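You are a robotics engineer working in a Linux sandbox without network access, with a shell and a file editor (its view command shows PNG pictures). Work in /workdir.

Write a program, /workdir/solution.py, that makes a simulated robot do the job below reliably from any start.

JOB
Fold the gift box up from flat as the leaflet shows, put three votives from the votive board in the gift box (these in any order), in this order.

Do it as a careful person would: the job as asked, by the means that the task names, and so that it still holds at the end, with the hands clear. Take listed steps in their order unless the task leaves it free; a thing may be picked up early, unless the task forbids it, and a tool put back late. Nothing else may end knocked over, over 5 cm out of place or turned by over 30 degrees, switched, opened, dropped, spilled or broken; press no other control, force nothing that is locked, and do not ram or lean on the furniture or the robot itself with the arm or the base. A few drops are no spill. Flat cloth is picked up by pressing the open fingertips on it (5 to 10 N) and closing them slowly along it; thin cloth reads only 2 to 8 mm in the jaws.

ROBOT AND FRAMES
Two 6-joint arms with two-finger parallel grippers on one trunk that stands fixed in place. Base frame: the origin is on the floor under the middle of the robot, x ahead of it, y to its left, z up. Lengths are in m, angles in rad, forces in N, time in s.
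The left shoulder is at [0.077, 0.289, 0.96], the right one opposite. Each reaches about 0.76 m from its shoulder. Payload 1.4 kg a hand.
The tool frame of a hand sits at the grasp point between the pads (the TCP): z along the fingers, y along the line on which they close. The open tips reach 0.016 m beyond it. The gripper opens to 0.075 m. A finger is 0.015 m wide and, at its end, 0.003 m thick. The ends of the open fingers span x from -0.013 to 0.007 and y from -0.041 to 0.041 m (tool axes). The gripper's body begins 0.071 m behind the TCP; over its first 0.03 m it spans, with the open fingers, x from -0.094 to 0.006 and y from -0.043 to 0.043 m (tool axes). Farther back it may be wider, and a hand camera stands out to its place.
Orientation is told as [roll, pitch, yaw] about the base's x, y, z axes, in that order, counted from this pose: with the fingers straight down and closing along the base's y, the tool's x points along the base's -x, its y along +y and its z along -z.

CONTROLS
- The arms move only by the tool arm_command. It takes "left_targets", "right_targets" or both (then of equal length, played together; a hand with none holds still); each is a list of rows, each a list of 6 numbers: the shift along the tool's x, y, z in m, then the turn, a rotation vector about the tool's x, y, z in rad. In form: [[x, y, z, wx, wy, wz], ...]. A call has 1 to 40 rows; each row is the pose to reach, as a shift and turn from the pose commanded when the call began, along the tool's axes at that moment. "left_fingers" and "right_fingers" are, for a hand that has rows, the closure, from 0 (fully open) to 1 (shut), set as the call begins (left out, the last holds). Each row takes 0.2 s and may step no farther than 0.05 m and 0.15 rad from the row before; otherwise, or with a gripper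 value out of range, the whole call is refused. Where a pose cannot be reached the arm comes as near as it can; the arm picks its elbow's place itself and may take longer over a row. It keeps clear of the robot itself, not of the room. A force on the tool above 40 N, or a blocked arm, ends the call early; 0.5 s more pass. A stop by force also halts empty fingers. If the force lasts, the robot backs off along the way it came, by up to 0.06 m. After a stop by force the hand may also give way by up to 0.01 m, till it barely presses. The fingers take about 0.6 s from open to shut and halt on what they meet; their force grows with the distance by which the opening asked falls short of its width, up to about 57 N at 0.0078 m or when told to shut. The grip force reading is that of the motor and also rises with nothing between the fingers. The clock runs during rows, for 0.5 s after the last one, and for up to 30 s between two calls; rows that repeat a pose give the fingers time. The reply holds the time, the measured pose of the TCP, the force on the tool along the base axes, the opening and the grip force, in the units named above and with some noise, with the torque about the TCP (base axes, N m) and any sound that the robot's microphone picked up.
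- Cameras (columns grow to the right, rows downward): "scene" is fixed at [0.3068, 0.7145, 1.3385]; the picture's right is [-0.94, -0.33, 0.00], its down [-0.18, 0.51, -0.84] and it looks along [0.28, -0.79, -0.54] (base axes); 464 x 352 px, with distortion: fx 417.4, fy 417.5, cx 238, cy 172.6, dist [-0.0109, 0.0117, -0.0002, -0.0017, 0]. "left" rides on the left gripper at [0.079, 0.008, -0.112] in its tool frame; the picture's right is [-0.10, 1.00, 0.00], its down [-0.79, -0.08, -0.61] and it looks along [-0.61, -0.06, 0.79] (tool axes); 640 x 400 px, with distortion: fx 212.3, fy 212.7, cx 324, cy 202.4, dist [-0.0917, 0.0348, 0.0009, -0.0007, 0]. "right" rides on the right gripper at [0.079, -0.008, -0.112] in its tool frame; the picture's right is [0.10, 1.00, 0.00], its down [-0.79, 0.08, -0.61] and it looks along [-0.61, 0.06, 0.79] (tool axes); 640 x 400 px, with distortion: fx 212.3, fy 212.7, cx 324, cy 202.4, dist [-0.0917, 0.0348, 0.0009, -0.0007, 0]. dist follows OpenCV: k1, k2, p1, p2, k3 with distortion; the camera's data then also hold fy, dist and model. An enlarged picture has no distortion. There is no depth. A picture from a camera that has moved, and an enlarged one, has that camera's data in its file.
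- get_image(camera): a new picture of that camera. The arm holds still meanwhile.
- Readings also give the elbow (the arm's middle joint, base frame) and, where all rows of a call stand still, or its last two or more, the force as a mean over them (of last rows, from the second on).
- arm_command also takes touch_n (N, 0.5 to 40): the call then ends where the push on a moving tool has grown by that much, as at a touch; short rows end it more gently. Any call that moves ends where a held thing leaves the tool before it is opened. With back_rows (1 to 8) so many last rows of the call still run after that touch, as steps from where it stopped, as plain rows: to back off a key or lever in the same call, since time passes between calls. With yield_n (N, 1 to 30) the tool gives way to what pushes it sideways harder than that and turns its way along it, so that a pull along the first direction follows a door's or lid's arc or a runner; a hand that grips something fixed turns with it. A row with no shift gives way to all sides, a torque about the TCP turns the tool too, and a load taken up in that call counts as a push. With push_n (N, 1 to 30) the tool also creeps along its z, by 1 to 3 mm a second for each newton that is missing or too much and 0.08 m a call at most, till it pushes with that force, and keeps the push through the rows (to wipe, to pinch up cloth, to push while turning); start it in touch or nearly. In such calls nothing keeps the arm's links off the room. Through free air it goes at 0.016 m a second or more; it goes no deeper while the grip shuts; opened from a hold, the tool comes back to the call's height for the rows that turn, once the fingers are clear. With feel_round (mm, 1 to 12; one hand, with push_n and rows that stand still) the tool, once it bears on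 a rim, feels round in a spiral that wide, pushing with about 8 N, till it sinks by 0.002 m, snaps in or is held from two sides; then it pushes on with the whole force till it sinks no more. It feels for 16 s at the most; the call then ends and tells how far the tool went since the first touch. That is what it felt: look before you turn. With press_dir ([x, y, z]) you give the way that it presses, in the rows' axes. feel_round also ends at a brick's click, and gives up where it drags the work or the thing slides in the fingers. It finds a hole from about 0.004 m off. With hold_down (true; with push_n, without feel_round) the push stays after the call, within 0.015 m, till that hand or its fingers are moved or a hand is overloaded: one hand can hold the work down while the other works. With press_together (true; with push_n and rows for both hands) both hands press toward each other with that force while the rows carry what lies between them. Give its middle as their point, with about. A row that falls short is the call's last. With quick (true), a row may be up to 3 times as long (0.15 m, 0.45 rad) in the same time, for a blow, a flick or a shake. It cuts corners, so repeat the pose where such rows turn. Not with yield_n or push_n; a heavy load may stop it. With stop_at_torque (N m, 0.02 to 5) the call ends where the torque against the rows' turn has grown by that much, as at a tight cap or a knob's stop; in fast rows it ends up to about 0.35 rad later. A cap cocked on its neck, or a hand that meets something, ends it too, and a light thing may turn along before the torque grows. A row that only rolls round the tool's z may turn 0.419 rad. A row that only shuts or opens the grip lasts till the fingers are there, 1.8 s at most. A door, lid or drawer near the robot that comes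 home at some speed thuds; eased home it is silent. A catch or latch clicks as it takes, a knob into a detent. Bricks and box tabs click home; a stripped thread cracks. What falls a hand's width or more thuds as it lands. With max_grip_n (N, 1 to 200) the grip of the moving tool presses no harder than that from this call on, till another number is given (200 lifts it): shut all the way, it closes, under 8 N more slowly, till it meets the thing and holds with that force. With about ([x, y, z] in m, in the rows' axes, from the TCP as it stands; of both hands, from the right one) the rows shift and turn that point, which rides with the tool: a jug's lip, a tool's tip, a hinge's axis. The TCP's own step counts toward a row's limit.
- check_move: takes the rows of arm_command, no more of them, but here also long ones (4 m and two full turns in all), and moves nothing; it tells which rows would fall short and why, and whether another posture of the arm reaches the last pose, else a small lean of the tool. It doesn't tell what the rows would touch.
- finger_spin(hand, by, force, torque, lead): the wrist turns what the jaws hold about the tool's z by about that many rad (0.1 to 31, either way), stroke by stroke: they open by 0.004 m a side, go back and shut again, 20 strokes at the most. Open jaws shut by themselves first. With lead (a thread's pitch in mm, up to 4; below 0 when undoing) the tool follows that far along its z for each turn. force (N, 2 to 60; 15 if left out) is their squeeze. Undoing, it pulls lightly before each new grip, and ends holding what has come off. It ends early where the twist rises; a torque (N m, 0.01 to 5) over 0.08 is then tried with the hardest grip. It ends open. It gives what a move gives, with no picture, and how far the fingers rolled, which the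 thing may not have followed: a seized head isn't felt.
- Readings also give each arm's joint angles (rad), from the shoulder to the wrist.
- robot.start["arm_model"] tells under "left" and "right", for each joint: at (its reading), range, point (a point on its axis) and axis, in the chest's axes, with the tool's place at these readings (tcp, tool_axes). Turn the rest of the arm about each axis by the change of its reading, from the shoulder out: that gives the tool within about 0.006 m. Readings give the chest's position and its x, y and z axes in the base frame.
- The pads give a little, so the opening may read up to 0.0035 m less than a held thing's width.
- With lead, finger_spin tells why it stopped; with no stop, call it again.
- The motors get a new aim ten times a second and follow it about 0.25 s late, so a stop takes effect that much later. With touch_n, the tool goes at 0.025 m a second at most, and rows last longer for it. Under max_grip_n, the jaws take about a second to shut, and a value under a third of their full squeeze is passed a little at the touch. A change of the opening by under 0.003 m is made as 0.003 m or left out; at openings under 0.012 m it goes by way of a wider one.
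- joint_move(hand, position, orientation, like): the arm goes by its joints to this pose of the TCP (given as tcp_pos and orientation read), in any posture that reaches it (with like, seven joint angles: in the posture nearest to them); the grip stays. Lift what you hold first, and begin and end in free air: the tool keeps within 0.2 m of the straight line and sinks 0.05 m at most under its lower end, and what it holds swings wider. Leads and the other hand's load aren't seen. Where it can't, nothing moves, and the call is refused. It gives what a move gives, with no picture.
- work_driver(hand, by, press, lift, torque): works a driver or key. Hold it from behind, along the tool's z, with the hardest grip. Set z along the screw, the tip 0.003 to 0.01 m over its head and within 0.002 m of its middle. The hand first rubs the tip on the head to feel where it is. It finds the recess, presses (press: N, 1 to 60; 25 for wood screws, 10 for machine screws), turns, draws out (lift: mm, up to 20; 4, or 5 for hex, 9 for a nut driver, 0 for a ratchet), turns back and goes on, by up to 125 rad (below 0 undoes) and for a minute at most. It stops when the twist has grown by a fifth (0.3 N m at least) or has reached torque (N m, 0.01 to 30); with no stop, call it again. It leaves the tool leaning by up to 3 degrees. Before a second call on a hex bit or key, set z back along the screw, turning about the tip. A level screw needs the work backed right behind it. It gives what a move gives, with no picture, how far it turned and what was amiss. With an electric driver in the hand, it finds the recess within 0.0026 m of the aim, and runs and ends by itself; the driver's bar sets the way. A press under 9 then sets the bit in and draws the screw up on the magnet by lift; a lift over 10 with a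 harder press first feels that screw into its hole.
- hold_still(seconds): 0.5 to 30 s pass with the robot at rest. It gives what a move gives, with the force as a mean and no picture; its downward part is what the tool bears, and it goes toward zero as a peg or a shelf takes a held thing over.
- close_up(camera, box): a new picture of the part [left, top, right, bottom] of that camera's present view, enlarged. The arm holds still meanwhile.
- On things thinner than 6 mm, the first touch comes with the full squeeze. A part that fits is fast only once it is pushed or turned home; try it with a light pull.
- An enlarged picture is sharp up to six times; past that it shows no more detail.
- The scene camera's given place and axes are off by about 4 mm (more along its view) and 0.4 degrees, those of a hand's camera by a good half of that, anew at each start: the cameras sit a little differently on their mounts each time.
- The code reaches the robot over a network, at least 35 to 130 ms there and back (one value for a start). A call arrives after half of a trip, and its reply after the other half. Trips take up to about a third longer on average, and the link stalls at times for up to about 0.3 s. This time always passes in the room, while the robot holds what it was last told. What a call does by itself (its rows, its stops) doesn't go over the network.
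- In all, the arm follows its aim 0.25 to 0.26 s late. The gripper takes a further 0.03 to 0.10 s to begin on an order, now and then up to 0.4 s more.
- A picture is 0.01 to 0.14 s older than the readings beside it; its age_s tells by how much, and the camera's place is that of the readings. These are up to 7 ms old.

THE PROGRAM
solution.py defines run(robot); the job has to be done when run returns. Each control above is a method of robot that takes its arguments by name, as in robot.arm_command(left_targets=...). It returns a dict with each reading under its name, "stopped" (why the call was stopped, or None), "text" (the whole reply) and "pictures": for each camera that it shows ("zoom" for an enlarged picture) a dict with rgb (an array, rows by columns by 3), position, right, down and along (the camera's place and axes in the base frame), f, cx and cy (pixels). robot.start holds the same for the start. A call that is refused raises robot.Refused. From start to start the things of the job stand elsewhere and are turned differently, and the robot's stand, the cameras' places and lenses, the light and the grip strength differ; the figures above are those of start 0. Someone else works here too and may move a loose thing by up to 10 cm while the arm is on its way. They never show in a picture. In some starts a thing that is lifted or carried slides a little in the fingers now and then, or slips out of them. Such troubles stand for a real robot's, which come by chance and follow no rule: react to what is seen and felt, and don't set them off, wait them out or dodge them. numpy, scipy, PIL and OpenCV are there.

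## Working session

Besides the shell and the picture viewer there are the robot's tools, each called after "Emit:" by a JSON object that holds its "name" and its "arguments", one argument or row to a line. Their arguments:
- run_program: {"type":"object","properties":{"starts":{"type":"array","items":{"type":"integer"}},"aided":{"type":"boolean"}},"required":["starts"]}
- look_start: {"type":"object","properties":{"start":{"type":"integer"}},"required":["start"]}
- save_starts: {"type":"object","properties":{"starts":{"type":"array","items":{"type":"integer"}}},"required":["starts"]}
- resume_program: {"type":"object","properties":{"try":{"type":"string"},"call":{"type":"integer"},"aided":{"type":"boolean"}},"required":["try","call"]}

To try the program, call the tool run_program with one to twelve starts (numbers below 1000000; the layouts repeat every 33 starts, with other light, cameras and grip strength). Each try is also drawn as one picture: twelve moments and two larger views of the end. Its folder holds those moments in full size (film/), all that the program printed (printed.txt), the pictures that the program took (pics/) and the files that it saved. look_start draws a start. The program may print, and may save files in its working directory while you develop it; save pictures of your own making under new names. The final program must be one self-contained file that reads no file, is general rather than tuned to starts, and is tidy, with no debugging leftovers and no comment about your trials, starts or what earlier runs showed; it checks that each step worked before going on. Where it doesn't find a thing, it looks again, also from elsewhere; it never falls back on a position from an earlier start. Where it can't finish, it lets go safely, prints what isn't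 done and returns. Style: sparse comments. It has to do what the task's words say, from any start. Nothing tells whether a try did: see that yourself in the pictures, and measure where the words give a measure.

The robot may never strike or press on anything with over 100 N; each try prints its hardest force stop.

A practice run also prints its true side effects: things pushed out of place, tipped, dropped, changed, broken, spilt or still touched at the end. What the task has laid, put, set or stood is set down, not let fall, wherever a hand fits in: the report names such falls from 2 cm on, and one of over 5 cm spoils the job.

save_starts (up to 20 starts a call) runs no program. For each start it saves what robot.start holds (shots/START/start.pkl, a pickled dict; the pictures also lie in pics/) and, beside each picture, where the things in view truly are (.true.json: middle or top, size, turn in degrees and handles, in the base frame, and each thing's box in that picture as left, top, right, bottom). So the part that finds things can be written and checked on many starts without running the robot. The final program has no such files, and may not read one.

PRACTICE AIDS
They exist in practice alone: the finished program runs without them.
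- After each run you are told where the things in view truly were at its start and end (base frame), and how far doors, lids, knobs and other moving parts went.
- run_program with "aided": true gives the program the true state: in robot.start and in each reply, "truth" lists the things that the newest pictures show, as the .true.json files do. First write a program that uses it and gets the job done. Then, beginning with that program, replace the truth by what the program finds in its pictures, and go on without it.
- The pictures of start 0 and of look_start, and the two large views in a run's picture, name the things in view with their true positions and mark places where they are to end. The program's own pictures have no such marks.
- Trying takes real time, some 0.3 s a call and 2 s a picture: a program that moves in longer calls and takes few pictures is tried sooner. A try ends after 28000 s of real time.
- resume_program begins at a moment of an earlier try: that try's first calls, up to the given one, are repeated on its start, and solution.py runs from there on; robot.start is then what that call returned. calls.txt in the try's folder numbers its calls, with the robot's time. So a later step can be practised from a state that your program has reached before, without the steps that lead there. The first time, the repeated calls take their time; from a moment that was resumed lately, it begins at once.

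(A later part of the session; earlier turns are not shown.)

Emit:
{"name": "run_program", "arguments": {
  "starts": [299,302,305,308,311,314,317,320,323,326,329]
}}

```text
start 299: the program ran to its end; ended at 975 s after 605 calls; force stops 1, the hardest at 40 N; side effects: none; picture: runs/109_start299/film.png
truly, at the start (base frame, m): gift box middle [0.389, 0.188, 0.741], turned -65.0 degrees; votive middle [0.359, -0.188, 0.769], turned -4.0 degrees; gift box inside top [0.393, 0.19, 0.743], turned -65.0 degrees; votive middle [0.353, -0.275, 0.769], turned -4.0 degrees; votive middle [0.365, -0.101, 0.769], turned -4.0 degrees; gift box front wall middle [0.314, 0.153, 0.741], turned to -0.0 degrees (shut 90.0, open 0.0); votive board middle [0.359, -0.188, 0.743], turned -4.0 degrees; gift box right front ear middle [0.369, 0.04, 0.741], turned to -0.0 degrees (shut 90.0, open 0.0); gift box right outer wall middle [0.445, 0.07, 0.741], turned to 0.0 degrees (shut 90.0, open 0.0); gift box left front ear middle [0.262, 0.266, 0.741], turned to -0.0 degrees (shut 90.0, open 0.0); gift box right wall top middle [0.458, 0.043, 0.741], turned to -0.0 degrees (shut 90.0, open 0.0); gift box back wall middle [0.465, 0.223, 0.741], turned to -0.0 degrees (shut 90.0, open 0.0); gift box right inner wall middle [0.47, 0.017, 0.741], turned to -0.0 degrees (shut 90.0, open 0.0); gift box left outer wall middle [0.334, 0.306, 0.741], turned to 0.0 degrees (shut 90.0, open 0.0); gift box right back ear middle [0.516, 0.11, 0.741], turned to -0.0 degrees (shut 90.0, open 0.0); gift box left wall top middle [0.321, 0.333, 0.741], turned to -0.0 degrees (shut 90.0, open 0.0)
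truly, at the end (base frame, m): gift box middle [0.362, 0.074, 0.741], turned 89.0 degrees; votive middle [0.362, 0.136, 0.766], turned 77.0 degrees; votive middle [0.36, 0.078, 0.766], turned 58.0 degrees; votive middle [0.359, 0.022, 0.766], turned 56.0 degrees; votive board middle [0.359, -0.188, 0.743], turned -4.0 degrees; gift box right wall top middle [0.365, 0.174, 0.795], turned to 90.5 degrees (shut 90.0, open 0.0); mailing box middle [0.487, 0.576, 0.762], turned 137.0 degrees; gift box right outer wall middle [0.365, 0.177, 0.768], turned to 89.5 degrees (shut 90.0, open 0.0); gift box right inner wall middle [0.365, 0.17, 0.768], turned to 88.7 degrees (shut 90.0, open 0.0); gift box right front ear middle [0.397, 0.173, 0.767], turned to 89.5 degrees (shut 90.0, open 0.0); gift box left wall top middle [0.36, -0.026, 0.795], turned to 90.0 degrees (shut 90.0, open 0.0); gift box left outer wall middle [0.36, -0.03, 0.768], turned to 89.5 degrees (shut 90.0, open 0.0); gift box left inner wall middle [0.36, -0.022, 0.768], turned to 89.2 degrees (shut 90.0, open 0.0); gift box back wall middle [0.306, 0.075, 0.768], turned to 90.5 degrees (shut 90.0, open 0.0); gift box front wall middle [0.419, 0.072, 0.768], turned to 89.4 degrees (shut 90.0, open 0.0)
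truly, parts that move: gift box front wall turns from 90 (shut) to 0 (open) degrees: -0 at the start, -0 to 148.7 on the way, 89.4 at the end; gift box right front ear turns from 90 (shut) to 0 (open) degrees: -0 at the start, -25.4 to 168.4 on the way, 89.5 at the end; gift box right outer wall turns from 90 (shut) to 0 (open) degrees: 0 at the start, -5.5 to 90.5 on the way, 89.5 at the end; gift box left front ear turns from 90 (shut) to 0 (open) degrees: -0 at the start, -25.4 to 172 on the way, 89.5 at the end; gift box right wall top turns from 90 (shut) to 0 (open) degrees: -0 at the start, -0 to 100.1 on the way, 90.5 at the end; gift box back wall turns from 90 (shut) to 0 (open) degrees: -0 at the start, -0 to 153.9 on the way, 90.5 at the end; gift box right inner wall turns from 90 (shut) to 0 (open) degrees: -0 at the start, -0 to 105.4 on the way, 88.7 at the end; gift box left outer wall turns from 90 (shut) to 0 (open) degrees: 0 at the start, 0 to 90.6 on the way, 89.5 at the end
The box is folded and holds three votives.

start 302: the program ran to its end; ended at 1072 s after 667 calls; force stops 0; side effects: none; picture: runs/109_start302/film.png
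truly, at the start (base frame, m): gift box middle [0.501, 0.304, 0.741], turned 82.0 degrees; votive middle [0.585, 0.003, 0.769], turned -177.0 degrees; gift box inside top [0.497, 0.305, 0.743], turned 82.0 degrees; votive middle [0.589, -0.084, 0.769], turned -177.0 degrees; votive middle [0.593, -0.171, 0.769], turned -177.0 degrees; gift box left back ear middle [0.402, 0.193, 0.741], turned to 0.0 degrees (shut 90.0, open 0.0); gift box back wall middle [0.419, 0.316, 0.741], turned to -0.0 degrees (shut 90.0, open 0.0); gift box left outer wall middle [0.482, 0.176, 0.741], turned to 0.0 degrees (shut 90.0, open 0.0); gift box left wall top middle [0.478, 0.146, 0.741], turned to -0.0 degrees (shut 90.0, open 0.0); gift box left inner wall middle [0.474, 0.117, 0.741], turned to -0.0 degrees (shut 90.0, open 0.0); gift box right back ear middle [0.438, 0.439, 0.741], turned to -0.0 degrees (shut 90.0, open 0.0); gift box left front ear middle [0.564, 0.169, 0.741], turned to -0.0 degrees (shut 90.0, open 0.0); gift box front wall middle [0.583, 0.292, 0.741], turned to -0.0 degrees (shut 90.0, open 0.0); gift box right outer wall middle [0.52, 0.433, 0.741], turned to 0.0 degrees (shut 90.0, open 0.0); gift box right wall top middle [0.524, 0.462, 0.741], turned to -0.0 degrees (shut 90.0, open 0.0); gift box right inner wall middle [0.528, 0.491, 0.741], turned to -0.0 degrees (shut 90.0, open 0.0)
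truly, at the end (base frame, m): gift box middle [0.457, 0.054, 0.741], turned -93.0 degrees; votive middle [0.458, 0.114, 0.766], turned -130.0 degrees; gift box inside top [0.461, 0.054, 0.743], turned -93.0 degrees; votive middle [0.454, 0.053, 0.766], turned -112.0 degrees; votive middle [0.446, -0.017, 0.766], turned -126.0 degrees; gift box left wall top middle [0.462, 0.154, 0.795], turned to 88.6 degrees (shut 90.0, open 0.0); gift box left outer wall middle [0.462, 0.157, 0.768], turned to 89.5 degrees (shut 90.0, open 0.0); gift box left inner wall middle [0.461, 0.15, 0.769], turned to 90.6 degrees (shut 90.0, open 0.0); gift box right wall top middle [0.453, -0.046, 0.795], turned to 88.2 degrees (shut 90.0, open 0.0); gift box right outer wall middle [0.453, -0.049, 0.768], turned to 89.5 degrees (shut 90.0, open 0.0); gift box right inner wall middle [0.453, -0.042, 0.769], turned to 91.0 degrees (shut 90.0, open 0.0); mailing box middle [0.545, 0.664, 0.762], turned 164.0 degrees; gift box front wall middle [0.401, 0.056, 0.768], turned to 90.4 degrees (shut 90.0, open 0.0)
truly, parts that move: gift box left back ear turns from 90 (shut) to 0 (open) degrees: 0 at the start, -62.8 to 172 on the way, 89.5 at the end; gift box back wall turns from 90 (shut) to 0 (open) degrees: -0 at the start, -0 to 159.9 on the way, 89.4 at the end; gift box left outer wall turns from 90 (shut) to 0 (open) degrees: 0 at the start, -4.9 to 90.5 on the way, 89.5 at the end; gift box left wall top turns from 90 (shut) to 0 (open) degrees: -0 at the start, -0 to 100.5 on the way, 88.6 at the end; gift box left inner wall turns from 90 (shut) to 0 (open) degrees: -0 at the start, -0 to 110.8 on the way, 90.6 at the end; gift box right back ear turns from 90 (shut) to 0 (open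) degrees: -0 at the start, -62.8 to 172 on the way, 89.5 at the end; gift box left front ear turns from 90 (shut) to 0 (open) degrees: -0 at the start, -42.3 to 172 on the way, 89.5 at the end; gift box front wall turns from 90 (shut) to 0 (open) degrees: -0 at the start, -0 to 153.7 on the way, 90.4 at the end
The box is folded and holds three votives.

start 305: the program ran to its end; ended at 1020 s after 607 calls; force stops 0; side effects: none; picture: runs/109_start305/film.png
truly, at the start (base frame, m): gift box middle [0.49, 0.16, 0.741], turned 121.0 degrees; votive middle [0.474, -0.136, 0.769], turned -87.0 degrees; gift box inside top [0.487, 0.158, 0.743], turned 121.0 degrees; votive middle [0.561, -0.132, 0.769], turned -87.0 degrees; votive middle [0.648, -0.128, 0.769], turned -87.0 degrees; gift box right back ear middle [0.355, 0.224, 0.741], turned to -0.0 degrees (shut 90.0, open 0.0); gift box back wall middle [0.419, 0.117, 0.741], turned to -0.0 degrees (shut 90.0, open 0.0); gift box right outer wall middle [0.423, 0.271, 0.741], turned to 0.0 degrees (shut 90.0, open 0.0); gift box left back ear middle [0.485, 0.011, 0.741], turned to 0.0 degrees (shut 90.0, open 0.0); gift box right wall top middle [0.407, 0.297, 0.741], turned to -0.0 degrees (shut 90.0, open 0.0); gift box right inner wall middle [0.392, 0.322, 0.741], turned to -0.0 degrees (shut 90.0, open 0.0); votive board middle [0.561, -0.132, 0.743], turned -87.0 degrees; gift box right front ear middle [0.495, 0.309, 0.741], turned to 0.0 degrees (shut 90.0, open 0.0); gift box front wall middle [0.561, 0.203, 0.741], turned to -0.0 degrees (shut 90.0, open 0.0); gift box left wall top middle [0.573, 0.023, 0.741], turned to -0.0 degrees (shut 90.0, open 0.0); gift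 box left outer wall middle [0.557, 0.049, 0.741], turned to 0.0 degrees (shut 90.0, open 0.0)
truly, at the end (base frame, m): gift box middle [0.405, 0.041, 0.741], turned -93.0 degrees; votive middle [0.405, 0.101, 0.766], turned -29.0 degrees; gift box inside top [0.409, 0.041, 0.743], turned -93.0 degrees; votive middle [0.402, 0.042, 0.766], turned -14.0 degrees; votive middle [0.397, -0.029, 0.766], turned -18.0 degrees; gift box left wall top middle [0.41, 0.141, 0.795], turned to 88.3 degrees (shut 90.0, open 0.0); gift box right wall top middle [0.401, -0.059, 0.795], turned to 88.6 degrees (shut 90.0, open 0.0); mailing box middle [0.49, 0.628, 0.762], turned 19.0 degrees; gift box left outer wall middle [0.41, 0.145, 0.768], turned to 89.5 degrees (shut 90.0, open 0.0); gift box right outer wall middle [0.401, -0.062, 0.768], turned to 89.5 degrees (shut 90.0, open 0.0); gift box left inner wall middle [0.41, 0.138, 0.769], turned to 90.9 degrees (shut 90.0, open 0.0); gift box right inner wall middle [0.401, -0.055, 0.769], turned to 90.6 degrees (shut 90.0, open 0.0); gift box right back ear middle [0.433, -0.06, 0.767], turned to 89.5 degrees (shut 90.0, open 0.0); votive board middle [0.561, -0.132, 0.743], turned -87.0 degrees; gift box front wall middle [0.349, 0.044, 0.768], turned to 90.1 degrees (shut 90.0, open 0.0)
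truly, parts that move: gift box right back ear turns from 90 (shut) to 0 (open) degrees: -0 at the start, -22.5 to 172 on the way, 89.5 at the end; gift box back wall turns from 90 (shut) to 0 (open) degrees: -0 at the start, -0 to 147.5 on the way, 89.4 at the end; gift box right outer wall turns from 90 (shut) to 0 (open) degrees: 0 at the start, 0 to 90.5 on the way, 89.5 at the end; gift box left back ear turns from 90 (shut) to 0 (open) degrees: 0 at the start, -22.5 to 169.5 on the way, 89.5 at the end; gift box right wall top turns from 90 (shut) to 0 (open) degrees: -0 at the start, -0 to 99.8 on the way, 88.6 at the end; gift box right inner wall turns from 90 (shut) to 0 (open) degrees: -0 at the start, -0 to 110.3 on the way, 90.6 at the end; gift box right front ear turns from 90 (shut) to 0 (open) degrees: 0 at the start, -47 to 166.9 on the way, 89.5 at the end; gift box front wall turns from 90 (shut) to 0 (open) degrees: -0 at the start, -0 to 154.9 on the way, 90.1 at the end
The box is folded and holds three votives.

start 308: the program ran to its end; ended at 1042 s after 657 calls; force stops 1, the hardest at 40 N; side effects: none; picture: runs/109_start308/film.png
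truly, at the start (base frame, m): gift box middle [0.469, 0.247, 0.741], turned -111.0 degrees; votive middle [0.513, -0.094, 0.769], turned 87.0 degrees; gift box inside top [0.472, 0.246, 0.743], turned -111.0 degrees; votive middle [0.427, -0.09, 0.769], turned 87.0 degrees; votive middle [0.34, -0.085, 0.769], turned 87.0 degrees; gift box right front ear middle [0.348, 0.16, 0.741], turned to -0.0 degrees (shut 90.0, open 0.0); gift box front wall middle [0.391, 0.277, 0.741], turned to -0.0 degrees (shut 90.0, open 0.0); gift box right outer wall middle [0.422, 0.126, 0.741], turned to 0.0 degrees (shut 90.0, open 0.0); gift box right wall top middle [0.411, 0.098, 0.741], turned to -0.0 degrees (shut 90.0, open 0.0); gift box right inner wall middle [0.401, 0.07, 0.741], turned to -0.0 degrees (shut 90.0, open 0.0); gift box right back ear middle [0.5, 0.101, 0.741], turned to -0.0 degrees (shut 90.0, open 0.0); gift box back wall middle [0.546, 0.217, 0.741], turned to -0.0 degrees (shut 90.0, open 0.0); gift box left front ear middle [0.437, 0.393, 0.741], turned to 0.0 degrees (shut 90.0, open 0.0); gift box left outer wall middle [0.515, 0.368, 0.741], turned to 0.0 degrees (shut 90.0, open 0.0); gift box left wall top middle [0.526, 0.396, 0.741], turned to -0.0 degrees (shut 90.0, open 0.0); gift box left back ear middle [0.589, 0.334, 0.741], turned to 0.0 degrees (shut 90.0, open 0.0)
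truly, at the end (base frame, m): gift box middle [0.396, 0.089, 0.741], turned 87.0 degrees; votive middle [0.396, 0.147, 0.766], turned 119.0 degrees; gift box inside top [0.392, 0.089, 0.743], turned 87.0 degrees; votive middle [0.394, 0.088, 0.766], turned 152.0 degrees; votive middle [0.389, 0.031, 0.766], turned 153.0 degrees; gift box right wall top middle [0.401, 0.189, 0.795], turned to 89.7 degrees (shut 90.0, open 0.0); gift box right outer wall middle [0.401, 0.192, 0.768], turned to 89.5 degrees (shut 90.0, open 0.0); gift box right inner wall middle [0.4, 0.185, 0.769], turned to 89.5 degrees (shut 90.0, open 0.0); votive board middle [0.427, -0.09, 0.743], turned 87.0 degrees; mailing box middle [0.535, 0.633, 0.762], turned 133.0 degrees; gift box left wall top middle [0.39, -0.011, 0.795], turned to 88.6 degrees (shut 90.0, open 0.0); gift box back wall middle [0.339, 0.092, 0.768], turned to 90.0 degrees (shut 90.0, open 0.0); gift box left outer wall middle [0.39, -0.015, 0.768], turned to 89.5 degrees (shut 90.0, open 0.0); gift box left inner wall middle [0.391, -0.007, 0.769], turned to 90.6 degrees (shut 90.0, open 0.0); gift box front wall middle [0.452, 0.086, 0.768], turned to 89.5 degrees (shut 90.0, open 0.0)
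truly, parts that move: gift box right front ear turns from 90 (shut) to 0 (open) degrees: -0 at the start, -69.8 to 168.9 on the way, 89.5 at the end; gift box front wall turns from 90 (shut) to 0 (open) degrees: -0 at the start, -0 to 161.5 on the way, 89.5 at the end; gift box right outer wall turns from 90 (shut) to 0 (open) degrees: 0 at the start, -5.5 to 90.6 on the way, 89.5 at the end; gift box right wall top turns from 90 (shut) to 0 (open) degrees: -0 at the start, -0 to 100.1 on the way, 89.7 at the end; gift box right inner wall turns from 90 (shut) to 0 (open) degrees: -0 at the start, -0 to 107.1 on the way, 89.5 at the end; gift box right back ear turns from 90 (shut) to 0 (open) degrees: -0 at the start, -49.4 to 172 on the way, 89.5 at the end; gift box back wall turns from 90 (shut) to 0 (open) degrees: -0 at the start, -0 to 155.6 on the way, 90 at the end; gift box left front ear turns from 90 (shut) to 0 (open) degrees: 0 at the start, -69.8 to 172 on the way, 89.5 at the end
The box is folded and holds three votives.

start 311: the program ran to its end; ended at 1027 s after 644 calls; force stops 0; side effects: none; picture: runs/109_start311/film.png
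truly, at the start (base frame, m): gift box middle [0.503, 0.071, 0.741], turned -88.0 degrees; votive middle [0.427, -0.282, 0.769], turned 83.0 degrees; gift box inside top [0.507, 0.071, 0.743], turned -88.0 degrees; votive middle [0.513, -0.293, 0.769], turned 83.0 degrees; votive middle [0.599, -0.304, 0.769], turned 83.0 degrees; gift box front wall middle [0.42, 0.068, 0.741], turned to -0.0 degrees (shut 90.0, open 0.0); gift box left front ear middle [0.417, 0.193, 0.741], turned to -0.0 degrees (shut 90.0, open 0.0); gift box right front ear middle [0.426, -0.056, 0.741], turned to -0.0 degrees (shut 90.0, open 0.0); gift box left outer wall middle [0.499, 0.201, 0.741], turned to 0.0 degrees (shut 90.0, open 0.0); gift box right outer wall middle [0.508, -0.059, 0.741], turned to 0.0 degrees (shut 90.0, open 0.0); gift box left wall top middle [0.498, 0.231, 0.741], turned to -0.0 degrees (shut 90.0, open 0.0); gift box right wall top middle [0.509, -0.089, 0.741], turned to -0.0 degrees (shut 90.0, open 0.0); gift box left inner wall middle [0.497, 0.26, 0.741], turned to -0.0 degrees (shut 90.0, open 0.0); gift box right inner wall middle [0.51, -0.118, 0.741], turned to -0.0 degrees (shut 90.0, open 0.0); gift box back wall middle [0.586, 0.074, 0.741], turned to -0.0 degrees (shut 90.0, open 0.0); votive board middle [0.513, -0.293, 0.743], turned 83.0 degrees
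truly, at the end (base frame, m): gift box middle [0.463, -0.055, 0.741], turned 89.0 degrees; votive middle [0.461, 0.002, 0.766], turned 163.0 degrees; gift box inside top [0.459, -0.055, 0.743], turned 89.0 degrees; votive middle [0.462, -0.053, 0.766], turned 174.0 degrees; votive middle [0.455, -0.114, 0.766], turned 168.0 degrees; gift box left wall top middle [0.462, -0.155, 0.795], turned to 89.8 degrees (shut 90.0, open 0.0); gift box left outer wall middle [0.462, -0.159, 0.768], turned to 89.5 degrees (shut 90.0, open 0.0); mailing box middle [0.513, 0.486, 0.762], turned 60.0 degrees; gift box left inner wall middle [0.462, -0.152, 0.769], turned to 89.5 degrees (shut 90.0, open 0.0); votive board middle [0.513, -0.293, 0.743], turned 83.0 degrees; gift box back wall middle [0.407, -0.055, 0.768], turned to 90.4 degrees (shut 90.0, open 0.0); gift box front wall middle [0.52, -0.056, 0.768], turned to 89.4 degrees (shut 90.0, open 0.0)
truly, parts that move: gift box front wall turns from 90 (shut) to 0 (open) degrees: -0 at the start, -0 to 149 on the way, 89.4 at the end; gift box left front ear turns from 90 (shut) to 0 (open) degrees: -0 at the start, -26.8 to 166.2 on the way, 89.5 at the end; gift box right front ear turns from 90 (shut) to 0 (open) degrees: -0 at the start, -26.8 to 159.1 on the way, 89.5 at the end; gift box left outer wall turns from 90 (shut) to 0 (open) degrees: 0 at the start, 0 to 90.5 on the way, 89.5 at the end; gift box right outer wall turns from 90 (shut) to 0 (open) degrees: 0 at the start, -2.3 to 90.5 on the way, 89.5 at the end; gift box left wall top turns from 90 (shut) to 0 (open) degrees: -0 at the start, -0.1 to 99.2 on the way, 89.8 at the end; gift box right wall top turns from 90 (shut) to 0 (open) degrees: -0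 at the start, -0 to 98.7 on the way, 89.5 at the end; gift box left inner wall turns from 90 (shut) to 0 (open) degrees: -0 at the start, -0 to 106.6 on the way, 89.5 at the end
The box is folded and holds three votives.

start 314: the program ran to its end; ended at 1124 s after 685 calls; force stops 1, the hardest at 40 N; side effects: none; picture: runs/109_start314/film.png
truly, at the start (base frame, m): gift box middle [0.442, 0.115, 0.741], turned -111.0 degrees; votive middle [0.402, -0.168, 0.769], turned -118.0 degrees; gift box inside top [0.446, 0.113, 0.743], turned -111.0 degrees; votive middle [0.478, -0.209, 0.769], turned -118.0 degrees; votive middle [0.555, -0.251, 0.769], turned -118.0 degrees; gift box right front ear middle [0.321, 0.027, 0.741], turned to 0.0 degrees (shut 90.0, open 0.0); gift box front wall middle [0.364, 0.144, 0.741], turned to -0.0 degrees (shut 90.0, open 0.0); gift box right outer wall middle [0.396, -0.007, 0.741], turned to 0.0 degrees (shut 90.0, open 0.0); gift box right wall top middle [0.385, -0.035, 0.741], turned to -0.0 degrees (shut 90.0, open 0.0); gift box right inner wall middle [0.375, -0.062, 0.741], turned to -0.0 degrees (shut 90.0, open 0.0); gift box left front ear middle [0.41, 0.26, 0.741], turned to -0.0 degrees (shut 90.0, open 0.0); gift box right back ear middle [0.474, -0.031, 0.741], turned to 0.0 degrees (shut 90.0, open 0.0); gift box back wall middle [0.52, 0.085, 0.741], turned to -0.0 degrees (shut 90.0, open 0.0); gift box left outer wall middle [0.488, 0.236, 0.741], turned to 0.0 degrees (shut 90.0, open 0.0); gift box left wall top middle [0.498, 0.264, 0.741], turned to -0.0 degrees (shut 90.0, open 0.0); gift box left inner wall middle [0.509, 0.292, 0.741], turned to -0.0 degrees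 (shut 90.0, open 0.0)
truly, at the end (base frame, m): gift box middle [0.367, 0.017, 0.741], turned 89.0 degrees; votive middle [0.365, 0.074, 0.766], turned -41.0 degrees; gift box inside top [0.363, 0.017, 0.743], turned 89.0 degrees; votive middle [0.364, 0.015, 0.766], turned -37.0 degrees; votive middle [0.36, -0.047, 0.766], turned -37.0 degrees; mailing box middle [0.465, 0.437, 0.762], turned 169.0 degrees; gift box left wall top middle [0.365, -0.083, 0.795], turned to 90.4 degrees (shut 90.0, open 0.0); votive board middle [0.477, -0.211, 0.743], turned -117.0 degrees; gift box left outer wall middle [0.365, -0.087, 0.768], turned to 89.5 degrees (shut 90.0, open 0.0); gift box right wall top middle [0.369, 0.117, 0.795], turned to 89.3 degrees (shut 90.0, open 0.0); gift box right outer wall middle [0.369, 0.12, 0.768], turned to 89.5 degrees (shut 90.0, open 0.0); gift box right inner wall middle [0.369, 0.113, 0.769], turned to 89.9 degrees (shut 90.0, open 0.0); gift box back wall middle [0.311, 0.018, 0.768], turned to 90.4 degrees (shut 90.0, open 0.0); gift box front wall middle [0.424, 0.016, 0.768], turned to 89.4 degrees (shut 90.0, open 0.0)
truly, parts that move: gift box right front ear turns from 90 (shut) to 0 (open) degrees: 0 at the start, -74.1 to 172 on the way, 89.5 at the end; gift box front wall turns from 90 (shut) to 0 (open) degrees: -0 at the start, -0 to 162.5 on the way, 89.4 at the end; gift box right outer wall turns from 90 (shut) to 0 (open) degrees: 0 at the start, -5 to 90.5 on the way, 89.5 at the end; gift box right wall top turns from 90 (shut) to 0 (open) degrees: -0 at the start, -0 to 99.5 on the way, 89.3 at the end; gift box right inner wall turns from 90 (shut) to 0 (open) degrees: -0 at the start, -0 to 110.2 on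 the way, 89.9 at the end; gift box left front ear turns from 90 (shut) to 0 (open) degrees: -0 at the start, -74.1 to 168.3 on the way, 89.5 at the end; gift box right back ear turns from 90 (shut) to 0 (open) degrees: 0 at the start, -43.4 to 164.8 on the way, 89.5 at the end; gift box back wall turns from 90 (shut) to 0 (open) degrees: -0 at the start, -0 to 153.9 on the way, 90.4 at the end
The box is folded and holds three votives.

start 317: the program ran to its end; ended at 999 s after 608 calls; force stops 0; side effects: none; picture: runs/109_start317/film.png
truly, at the start (base frame, m): gift box middle [0.416, 0.121, 0.741], turned 75.0 degrees; votive middle [0.564, -0.216, 0.769], turned -96.0 degrees; gift box inside top [0.412, 0.122, 0.743], turned 75.0 degrees; votive middle [0.478, -0.207, 0.769], turned -96.0 degrees; votive middle [0.651, -0.225, 0.769], turned -96.0 degrees; gift box back wall middle [0.335, 0.142, 0.741], turned to -0.0 degrees (shut 90.0, open 0.0); gift box left back ear middle [0.305, 0.021, 0.741], turned to 0.0 degrees (shut 90.0, open 0.0); gift box left inner wall middle [0.368, -0.062, 0.741], turned to -0.0 degrees (shut 90.0, open 0.0); gift box left wall top middle [0.376, -0.033, 0.741], turned to -0.0 degrees (shut 90.0, open 0.0); gift box left outer wall middle [0.383, -0.005, 0.741], turned to 0.0 degrees (shut 90.0, open 0.0); gift box right back ear middle [0.368, 0.262, 0.741], turned to -0.0 degrees (shut 90.0, open 0.0); gift box front wall middle [0.496, 0.1, 0.741], turned to -0.0 degrees (shut 90.0, open 0.0); gift box right outer wall middle [0.449, 0.247, 0.741], turned to 0.0 degrees (shut 90.0, open 0.0); gift box left front ear middle [0.463, -0.02, 0.741], turned to 0.0 degrees (shut 90.0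, open 0.0); votive board middle [0.564, -0.216, 0.743], turned -96.0 degrees; gift box right wall top middle [0.456, 0.276, 0.741], turned to -0.0 degrees (shut 90.0, open 0.0)
truly, at the end (base frame, m): gift box middle [0.375, 0.054, 0.741], turned -92.0 degrees; votive middle [0.375, 0.11, 0.766], turned -23.0 degrees; votive middle [0.373, 0.054, 0.766], turned -8.0 degrees; votive middle [0.373, -0.015, 0.766], turned -12.0 degrees; mailing box middle [0.531, 0.422, 0.762], turned -16.0 degrees; gift box left wall top middle [0.378, 0.154, 0.795], turned to 87.1 degrees (shut 90.0, open 0.0); gift box right wall top middle [0.372, -0.047, 0.795], turned to 87.9 degrees (shut 90.0, open 0.0); gift box left outer wall middle [0.378, 0.157, 0.768], turned to 89.5 degrees (shut 90.0, open 0.0); gift box left inner wall middle [0.378, 0.15, 0.769], turned to 92.1 degrees (shut 90.0, open 0.0); gift box right outer wall middle [0.372, -0.05, 0.768], turned to 89.5 degrees (shut 90.0, open 0.0); gift box left back ear middle [0.41, 0.153, 0.767], turned to 89.5 degrees (shut 90.0, open 0.0); votive board middle [0.564, -0.216, 0.743], turned -96.0 degrees; gift box front wall middle [0.319, 0.055, 0.768], turned to 90.4 degrees (shut 90.0, open 0.0); gift box back wall middle [0.432, 0.052, 0.768], turned to 89.8 degrees (shut 90.0, open 0.0)
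truly, parts that move: gift box back wall turns from 90 (shut) to 0 (open) degrees: -0 at the start, -0 to 148.6 on the way, 89.8 at the end; gift box left back ear turns from 90 (shut) to 0 (open) degrees: 0 at the start, -25.7 to 168.4 on the way, 89.5 at the end; gift box left inner wall turns from 90 (shut) to 0 (open) degrees: -0 at the start, -0 to 111.4 on the way, 92.1 at the end; gift box left wall top turns from 90 (shut) to 0 (open) degrees: -0 at the start, -0 to 99.9 on the way, 87.1 at the end; gift box left outer wall turns from 90 (shut) to 0 (open) degrees: 0 at the start, -5.3 to 90.5 on the way, 89.5 at the end; gift box right back ear turns from 90 (shut) to 0 (open) degrees: -0 at the start, -25.7 to 166.3 on the way, 89.5 at the end; gift box front wall turns from 90 (shut) to 0 (open) degrees: -0 at the start, -0 to 161 on the way, 90.4 at the end; gift box right outer wall turns from 90 (shut) to 0 (open) degrees: 0 at the start, 0 to 90.5 on the way, 89.5 at the end
The box is folded and holds three votives.

start 320: the program ran to its end; ended at 817 s after 473 calls; force stops 0; side effects: none; picture: runs/109_start320/film.png
truly, at the start (base frame, m): gift box middle [0.432, 0.019, 0.741], turned -105.0 degrees; votive middle [0.434, -0.258, 0.769], turned -85.0 degrees; gift box inside top [0.436, 0.018, 0.743], turned -105.0 degrees; votive middle [0.521, -0.251, 0.769], turned -85.0 degrees; votive middle [0.347, -0.266, 0.769], turned -85.0 degrees; gift box front wall middle [0.352, 0.041, 0.741], turned to -0.0 degrees (shut 90.0, open 0.0); gift box right front ear middle [0.321, -0.08, 0.741], turned to -0.0 degrees (shut 90.0, open 0.0); gift box left front ear middle [0.386, 0.161, 0.741], turned to -0.0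 degrees (shut 90.0, open 0.0); gift box right inner wall middle [0.383, -0.164, 0.741], turned to -0.0 degrees (shut 90.0, open 0.0); votive board middle [0.434, -0.258, 0.743], turned -85.0 degrees; gift box right outer wall middle [0.399, -0.107, 0.741], turned to 0.0 degrees (shut 90.0, open 0.0); gift box right wall top middle [0.391, -0.135, 0.741], turned to -0.0 degrees (shut 90.0, open 0.0); gift box left outer wall middle [0.466, 0.144, 0.741], turned to 0.0 degrees (shut 90.0, open 0.0); gift box left wall top middle [0.474, 0.173, 0.741], turned to -0.0 degrees (shut 90.0, open 0.0); gift box back wall middle [0.513, -0.003, 0.741], turned to -0.0 degrees (shut 90.0, open 0.0); gift box left inner wall middle [0.482, 0.202, 0.741], turned to -0.0 degrees (shut 90.0, open 0.0)
truly, at the end (base frame, m): gift box middle [0.38, 0.025, 0.741], turned -66.0 degrees; votive middle [0.434, -0.258, 0.769], turned -85.0 degrees; gift box inside top [0.384, 0.027, 0.743], turned -66.0 degrees; votive middle [0.521, -0.251, 0.769], turned -85.0 degrees; votive middle [0.347, -0.266, 0.769], turned -85.0 degrees; votive board middle [0.434, -0.258, 0.743], turned -85.0 degrees; gift box right front ear middle [0.363, -0.114, 0.766], turned to -34.0 degrees (shut 90.0, open 0.0); gift box left inner wall middle [0.328, 0.145, 0.815], turned to 0.9 degrees (shut 90.0, open 0.0); gift box left wall top middle [0.326, 0.15, 0.786], turned to 48.6 degrees (shut 90.0, open 0.0); gift box right inner wall middle [0.456, -0.148, 0.743], turned to 0.1 degrees (shut 90.0, open 0.0); mailing box middle [0.571, 0.458, 0.762], turned 142.0 degrees; gift box right wall top middle [0.444, -0.121, 0.742], turned to 0.3 degrees (shut 90.0, open 0.0); gift box left outer wall middle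 [0.332, 0.135, 0.762], turned to 51.3 degrees (shut 90.0, open 0.0); gift box left back ear middle [0.372, 0.13, 0.769], turned to 92.1 degrees (shut 90.0, open 0.0); gift box right outer wall middle [0.432, -0.094, 0.742], turned to 0.8 degrees (shut 90.0, open 0.0); gift box left front ear middle [0.309, 0.106, 0.768], turned to 84.7 degrees (shut 90.0, open 0.0)
truly, parts that move: gift box front wall turns from 90 (shut) to 0 (open) degrees: -0 at the start, -0 to 161.1 on the way, 87.6 at the end; gift box right front ear turns from 90 (shut) to 0 (open) degrees: -0 at the start, -67.2 to -0 on the way, -34 at the end; gift box left front ear turns from 90 (shut) to 0 (open) degrees: -0 at the start, -67.2 to 158.6 on the way, 84.7 at the end; gift box right inner wall turns from 90 (shut) to 0 (open) degrees: -0 at the start, -0 to 0.1 on the way, 0.1 at the end; gift box right outer wall turns from 90 (shut) to 0 (open) degrees: 0 at the start, 0 to 1 on the way, 0.8 at the end; gift box right wall top turns from 90 (shut) to 0 (open) degrees: -0 at the start, -0 to 0.3 on the way, 0.3 at the end; gift box left outer wall turns from 90 (shut) to 0 (open) degrees: 0 at the start, -1.8 to 90.6 on the way, 51.3 at the end; gift box left wall top turns from 90 (shut) to 0 (open) degrees: -0 at the start, -0 to 88.1 on the way, 48.6 at the end
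Trouble in closing the first end: an arm fell short of its aim
Trouble in closing the first end: an arm fell short of its aim
Trouble in closing the first end: an end wall does not click home
Not done: closing the first end, closing the second end, putting the votives in

start 323: the program ran to its end; ended at 1151 s after 693 calls; force stops 1, the hardest at 40 N; side effects: none; picture: runs/109_start323/film.png
truly, at the start (base frame, m): gift box middle [0.458, 0.017, 0.741], turned 124.0 degrees; votive middle [0.538, -0.289, 0.769], turned -78.0 degrees; gift box inside top [0.455, 0.014, 0.743], turned 124.0 degrees; votive middle [0.623, -0.27, 0.769], turned -78.0 degrees; votive middle [0.453, -0.307, 0.769], turned -78.0 degrees; gift box right back ear middle [0.321, 0.075, 0.741], turned to -0.0 degrees (shut 90.0, open 0.0); gift box back wall middle [0.389, -0.03, 0.741], turned to -0.0 degrees (shut 90.0, open 0.0); gift box right outer wall middle [0.386, 0.125, 0.741], turned to 0.0 degrees (shut 90.0, open 0.0); gift box right wall top middle [0.369, 0.149, 0.741], turned to -0.0 degrees (shut 90.0, open 0.0); gift box right inner wall middle [0.353, 0.174, 0.741], turned to -0.0 degrees (shut 90.0, open 0.0); gift box left back ear middle [0.46, -0.132, 0.741], turned to 0.0 degrees (shut 90.0, open 0.0); gift box right front ear middle [0.456, 0.166, 0.741], turned to 0.0 degrees (shut 90.0, open 0.0); votive board middle [0.538, -0.289, 0.743], turned -78.0 degrees; gift box front wall middle [0.527, 0.063, 0.741], turned to -0.0 degrees (shut 90.0, open 0.0); gift box left outer wall middle [0.53, -0.091, 0.741], turned to 0.0 degrees (shut 90.0, open 0.0); gift box left wall top middle [0.547, -0.116, 0.741], turned to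 -0.0 degrees (shut 90.0, open 0.0)
truly, at the end (base frame, m): gift box middle [0.364, -0.071, 0.741], turned -94.0 degrees; votive middle [0.365, -0.014, 0.766], turned 9.0 degrees; gift box inside top [0.368, -0.071, 0.743], turned -94.0 degrees; votive middle [0.359, -0.071, 0.766], turned 3.0 degrees; votive middle [0.347, -0.141, 0.766], turned 6.0 degrees; gift box right wall top middle [0.356, -0.171, 0.795], turned to 88.2 degrees (shut 90.0, open 0.0); gift box right outer wall middle [0.356, -0.174, 0.768], turned to 89.5 degrees (shut 90.0, open 0.0); gift box right inner wall middle [0.357, -0.167, 0.769], turned to 91.0 degrees (shut 90.0, open 0.0); mailing box middle [0.554, 0.429, 0.762], turned 22.0 degrees; votive board middle [0.538, -0.289, 0.743], turned -78.0 degrees; gift box front wall middle [0.307, -0.067, 0.768], turned to 89.6 degrees (shut 90.0, open 0.0); gift box back wall middle [0.42, -0.075, 0.768], turned to 89.4 degrees (shut 90.0, open 0.0); gift box left wall top middle [0.371, 0.029, 0.795], turned to 89.8 degrees (shut 90.0, open 0.0); gift box left outer wall middle [0.371, 0.032, 0.768], turned to 89.5 degrees (shut 90.0, open 0.0); gift box left inner wall middle [0.37, 0.025, 0.769], turned to 89.4 degrees (shut 90.0, open 0.0)
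truly, parts that move: gift box right back ear turns from 90 (shut) to 0 (open) degrees: -0 at the start, -76.3 to 162.7 on the way, 89.5 at the end; gift box back wall turns from 90 (shut) to 0 (open) degrees: -0 at the start, -0 to 163 on the way, 89.4 at the end; gift box right outer wall turns from 90 (shut) to 0 (open) degrees: 0 at the start, -1.8 to 90.5 on the way, 89.5 at the end; gift box right wall top turns from 90 (shut) to 0 (open) degrees: -0 at the start, -0.1 to 98.7 on the way, 88.2 at the end; gift box right inner wall turns from 90 (shut) to 0 (open) degrees: -0 at the start, -0 to 108.7 on the way, 91 at the end; gift box left back ear turns from 90 (shut) to 0 (open) degrees: 0 at the start, -76.3 to 151.4 on the way, 89.5 at the end; gift box right front ear turns from 90 (shut) to 0 (open) degrees: 0 at the start, -56 to 172 on the way, 89.5 at the end; gift box front wall turns from 90 (shut) to 0 (open) degrees: -0 at the start, -0 to 157.9 on the way, 89.6 at the end
The box is folded and holds three votives.

start 326: the program ran to its end; ended at 1075 s after 663 calls; force stops 0; side effects: none; picture: runs/109_start326/film.png
truly, at the start (base frame, m): gift box middle [0.503, 0.163, 0.741], turned -84.0 degrees; votive middle [0.545, -0.14, 0.769], turned -50.0 degrees; gift box inside top [0.507, 0.164, 0.743], turned -84.0 degrees; votive middle [0.612, -0.084, 0.769], turned -50.0 degrees; votive middle [0.478, -0.196, 0.769], turned -50.0 degrees; gift box front wall middle [0.42, 0.155, 0.741], turned to -0.0 degrees (shut 90.0, open 0.0); gift box left front ear middle [0.409, 0.279, 0.741], turned to -0.0 degrees (shut 90.0, open 0.0); gift box right front ear middle [0.435, 0.031, 0.741], turned to -0.0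 degrees (shut 90.0, open 0.0); gift box left outer wall middle [0.49, 0.293, 0.741], turned to 0.0 degrees (shut 90.0, open 0.0); gift box left wall top middle [0.486, 0.322, 0.741], turned to -0.0 degrees (shut 90.0, open 0.0); gift box left inner wall middle [0.483, 0.352, 0.741], turned to -0.0 degrees (shut 90.0, open 0.0); gift box right outer wall middle [0.517, 0.034, 0.741], turned to 0.0 degrees (shut 90.0, open 0.0); gift box right wall top middle [0.52, 0.004, 0.741], turned to -0.0 degrees (shut 90.0, open 0.0); gift box back wall middle [0.586, 0.172, 0.741], turned to -0.0 degrees (shut 90.0, open 0.0); gift box right inner wall middle [0.523, -0.025, 0.741], turned to -0.0 degrees (shut 90.0, open 0.0); gift box left back ear middle [0.571, 0.296, 0.741], turned to 0.0 degrees (shut 90.0, open 0.0)
truly, at the end (base frame, m): gift box middle [0.457, 0.057, 0.741], turned 88.0 degrees; votive middle [0.454, 0.114, 0.766], turned -2.0 degrees; gift box inside top [0.453, 0.057, 0.743], turned 88.0 degrees; votive middle [0.454, 0.054, 0.766], turned 5.0 degrees; votive middle [0.447, -0.01, 0.766], turned 10.0 degrees; gift box right wall top middle [0.461, 0.157, 0.795], turned to 88.9 degrees (shut 90.0, open 0.0); gift box right outer wall middle [0.461, 0.16, 0.768], turned to 89.5 degrees (shut 90.0, open 0.0); gift box right inner wall middle [0.461, 0.153, 0.769], turned to 90.3 degrees (shut 90.0, open 0.0); gift box left wall top middle [0.452, -0.044, 0.795], turned to 89.0 degrees (shut 90.0, open 0.0); gift box left outer wall middle [0.452, -0.047, 0.768], turned to 89.5 degrees (shut 90.0, open 0.0); votive board middle [0.545, -0.14, 0.743], turned -50.0 degrees; gift box left inner wall middle [0.452, -0.04, 0.769], turned to 90.2 degrees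 (shut 90.0, open 0.0); mailing box middle [0.591, 0.602, 0.762], turned -136.0 degrees; gift box back wall middle [0.4, 0.059, 0.768], turned to 90.4 degrees (shut 90.0, open 0.0)
truly, parts that move: gift box front wall turns from 90 (shut) to 0 (open) degrees: -0 at the start, -0 to 161.9 on the way, 89.4 at the end; gift box left front ear turns from 90 (shut) to 0 (open) degrees: -0 at the start, -71.1 to 169.8 on the way, 89.5 at the end; gift box right front ear turns from 90 (shut) to 0 (open) degrees: -0 at the start, -71.1 to 171.2 on the way, 89.5 at the end; gift box left outer wall turns from 90 (shut) to 0 (open) degrees: 0 at the start, 0 to 90.5 on the way, 89.5 at the end; gift box left wall top turns from 90 (shut) to 0 (open) degrees: -0 at the start, -0.1 to 99.8 on the way, 89 at the end; gift box left inner wall turns from 90 (shut) to 0 (open) degrees: -0 at the start, -0 to 109.8 on the way, 90.2 at the end; gift box right outer wall turns from 90 (shut) to 0 (open) degrees: 0 at the start, -3.8 to 90.5 on the way, 89.5 at the end; gift box right wall top turns from 90 (shut) to 0 (open) degrees: -0 at the start, -0 to 100.3 on the way, 88.9 at the end
The box is folded and holds three votives.

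start 329: the program ran to its end; ended at 2092 s after 1164 calls; force stops 0; side effects: fb votive3 was dropped, not set down; votive was let fall 10 cm into its place; picture: runs/109_start329/film.png
truly, at the start (base frame, m): gift box middle [0.439, 0.152, 0.741], turned -109.0 degrees; votive middle [0.543, -0.26, 0.769], turned -147.0 degrees; gift box inside top [0.443, 0.151, 0.743], turned -109.0 degrees; votive middle [0.496, -0.187, 0.769], turned -147.0 degrees; votive middle [0.449, -0.114, 0.769], turned -147.0 degrees; gift box right front ear middle [0.322, 0.06, 0.741], turned to -0.0 degrees (shut 90.0, open 0.0); gift box front wall middle [0.36, 0.178, 0.741], turned to -0.0 degrees (shut 90.0, open 0.0); gift box right outer wall middle [0.398, 0.029, 0.741], turned to 0.0 degrees (shut 90.0, open 0.0); gift box right wall top middle [0.388, 0.0, 0.741], turned to -0.0 degrees (shut 90.0, open 0.0); gift box right inner wall middle [0.379, -0.027, 0.741], turned to -0.0 degrees (shut 90.0, open 0.0); gift box right back ear middle [0.477, 0.008, 0.741], turned to 0.0 degrees (shut 90.0, open 0.0); gift box left front ear middle [0.401, 0.296, 0.741], turned to -0.0 degrees (shut 90.0, open 0.0); gift box back wall middle [0.518, 0.125, 0.741], turned to -0.0 degrees (shut 90.0, open 0.0); gift box left outer wall middle [0.48, 0.275, 0.741], turned to 0.0 degrees (shut 90.0, open 0.0); gift box left wall top middle [0.49, 0.303, 0.741], turned to -0.0 degrees (shut 90.0, open 0.0); gift box left back ear middle [0.556, 0.244, 0.741], turned to 0.0 degrees (shut 90.0, open 0.0)
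truly, at the end (base frame, m): gift box middle [0.368, 0.054, 0.741], turned 86.0 degrees; votive middle [0.367, 0.113, 0.766], turned -88.0 degrees; gift box inside top [0.364, 0.054, 0.743], turned 86.0 degrees; votive middle [0.365, 0.056, 0.766], turned -67.0 degrees; votive middle [0.538, -0.308, 0.769], turned 46.0 degrees; mailing box middle [0.428, 0.579, 0.762], turned 85.0 degrees; gift box right wall top middle [0.374, 0.154, 0.795], turned to 88.9 degrees (shut 90.0, open 0.0); gift box right outer wall middle [0.374, 0.157, 0.768], turned to 89.5 degrees (shut 90.0, open 0.0); gift box right inner wall middle [0.374, 0.15, 0.769], turned to 90.3 degrees (shut 90.0, open 0.0); votive board middle [0.496, -0.187, 0.743], turned -147.0 degrees; gift box right front ear middle [0.406, 0.152, 0.767], turned to 89.5 degrees (shut 90.0, open 0.0); gift box left wall top middle [0.361, -0.046, 0.795], turned to 88.7 degrees (shut 90.0, open 0.0); gift box left outer wall middle [0.361, -0.05, 0.768], turned to 89.5 degrees (shut 90.0, open 0.0); gift box left inner wall middle [0.361, -0.042, 0.769], turned to 90.5 degrees (shut 90.0, open 0.0); gift box back wall middle [0.312, 0.057, 0.768], turned to 90.5 degrees (shut 90.0, open 0.0); gift box front wall middle [0.424, 0.05, 0.768], turned to 89.6 degrees (shut 90.0, open 0.0)
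truly, parts that move: gift box right front ear turns from 90 (shut) to 0 (open) degrees: -0 at the start, -66.8 to 171.6 on the way, 89.5 at the end; gift box front wall turns from 90 (shut) to 0 (open) degrees: -0 at the start, -0 to 161 on the way, 89.6 at the end; gift box right outer wall turns from 90 (shut) to 0 (open) degrees: 0 at the start, -4.5 to 90.5 on the way, 89.5 at the end; gift box right wall top turns from 90 (shut) to 0 (open) degrees: -0 at the start, -0 to 99.9 on the way, 88.9 at the end; gift box right inner wall turns from 90 (shut) to 0 (open) degrees: -0 at the start, -0 to 110.7 on the way, 90.3 at the end; gift box right back ear turns from 90 (shut) to 0 (open) degrees: 0 at the start, -39.6 to 172 on the way, 89.5 at the end; gift box left front ear turns from 90 (shut) to 0 (open) degrees: -0 at the start, -66.8 to 172 on the way, 89.5 at the end; gift box back wall turns from 90 (shut) to 0 (open) degrees: -0 at the start, -0 to 152.8 on the way, 90.5 at the end
Trouble in putting the votives in: the votives are not all in the box
Trouble in putting the votives in: the votives are not all in the box
Trouble in putting the votives in: the votives are not all in the box
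Not done: putting the votives in
```

```bash
cd /workdir; ls runs/109_start329/pics | wc -l; ls runs/109_start329/pics | tail -130 | grep png | tr '\n' ' '; echo; grep -v "arm_command\|get_image" runs/109_start320/calls.txt | tr '\n' ';'
```

```text
478
796_right.png 800_right.png 803_right.png 806_right.png 809_right.png 812_right.png 815_right.png 818_right.png 821_right.png 824_right.png 827_right.png 830_right.png 833_right.png 837_right.png 840_right.png 843_right.png 846_right.png 852_left.png 856_right.png 859_right.png 862_right.png 865_right.png 868_right.png 872_right.png 875_right.png 878_right.png 881_right.png 884_right.png 887_right.png 890_right.png 893_right.png 896_right.png 899_right.png 902_right.png 905_right.png 908_right.png 912_right.png 915_right.png 918_right.png 921_right.png 924_right.png 927_right.png 930_right.png 933_right.png 936_right.png 939_right.png 942_right.png 945_right.png 948_right.png 951_right.png 955_right.png 958_right.png 961_right.png 964_right.png 967_right.png 970_right.png 973_right.png 976_right.png 979_right.png 982_right.png 985_right.png 988_right.png 991_right.png 994_right.png 997_right.png 
1 0.8 s joint_move;5 6.0 s joint_move;316 469.2 s joint_move;346 547.7 s joint_move;378 631.7 s joint_move;418 715.4 s joint_move;
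```

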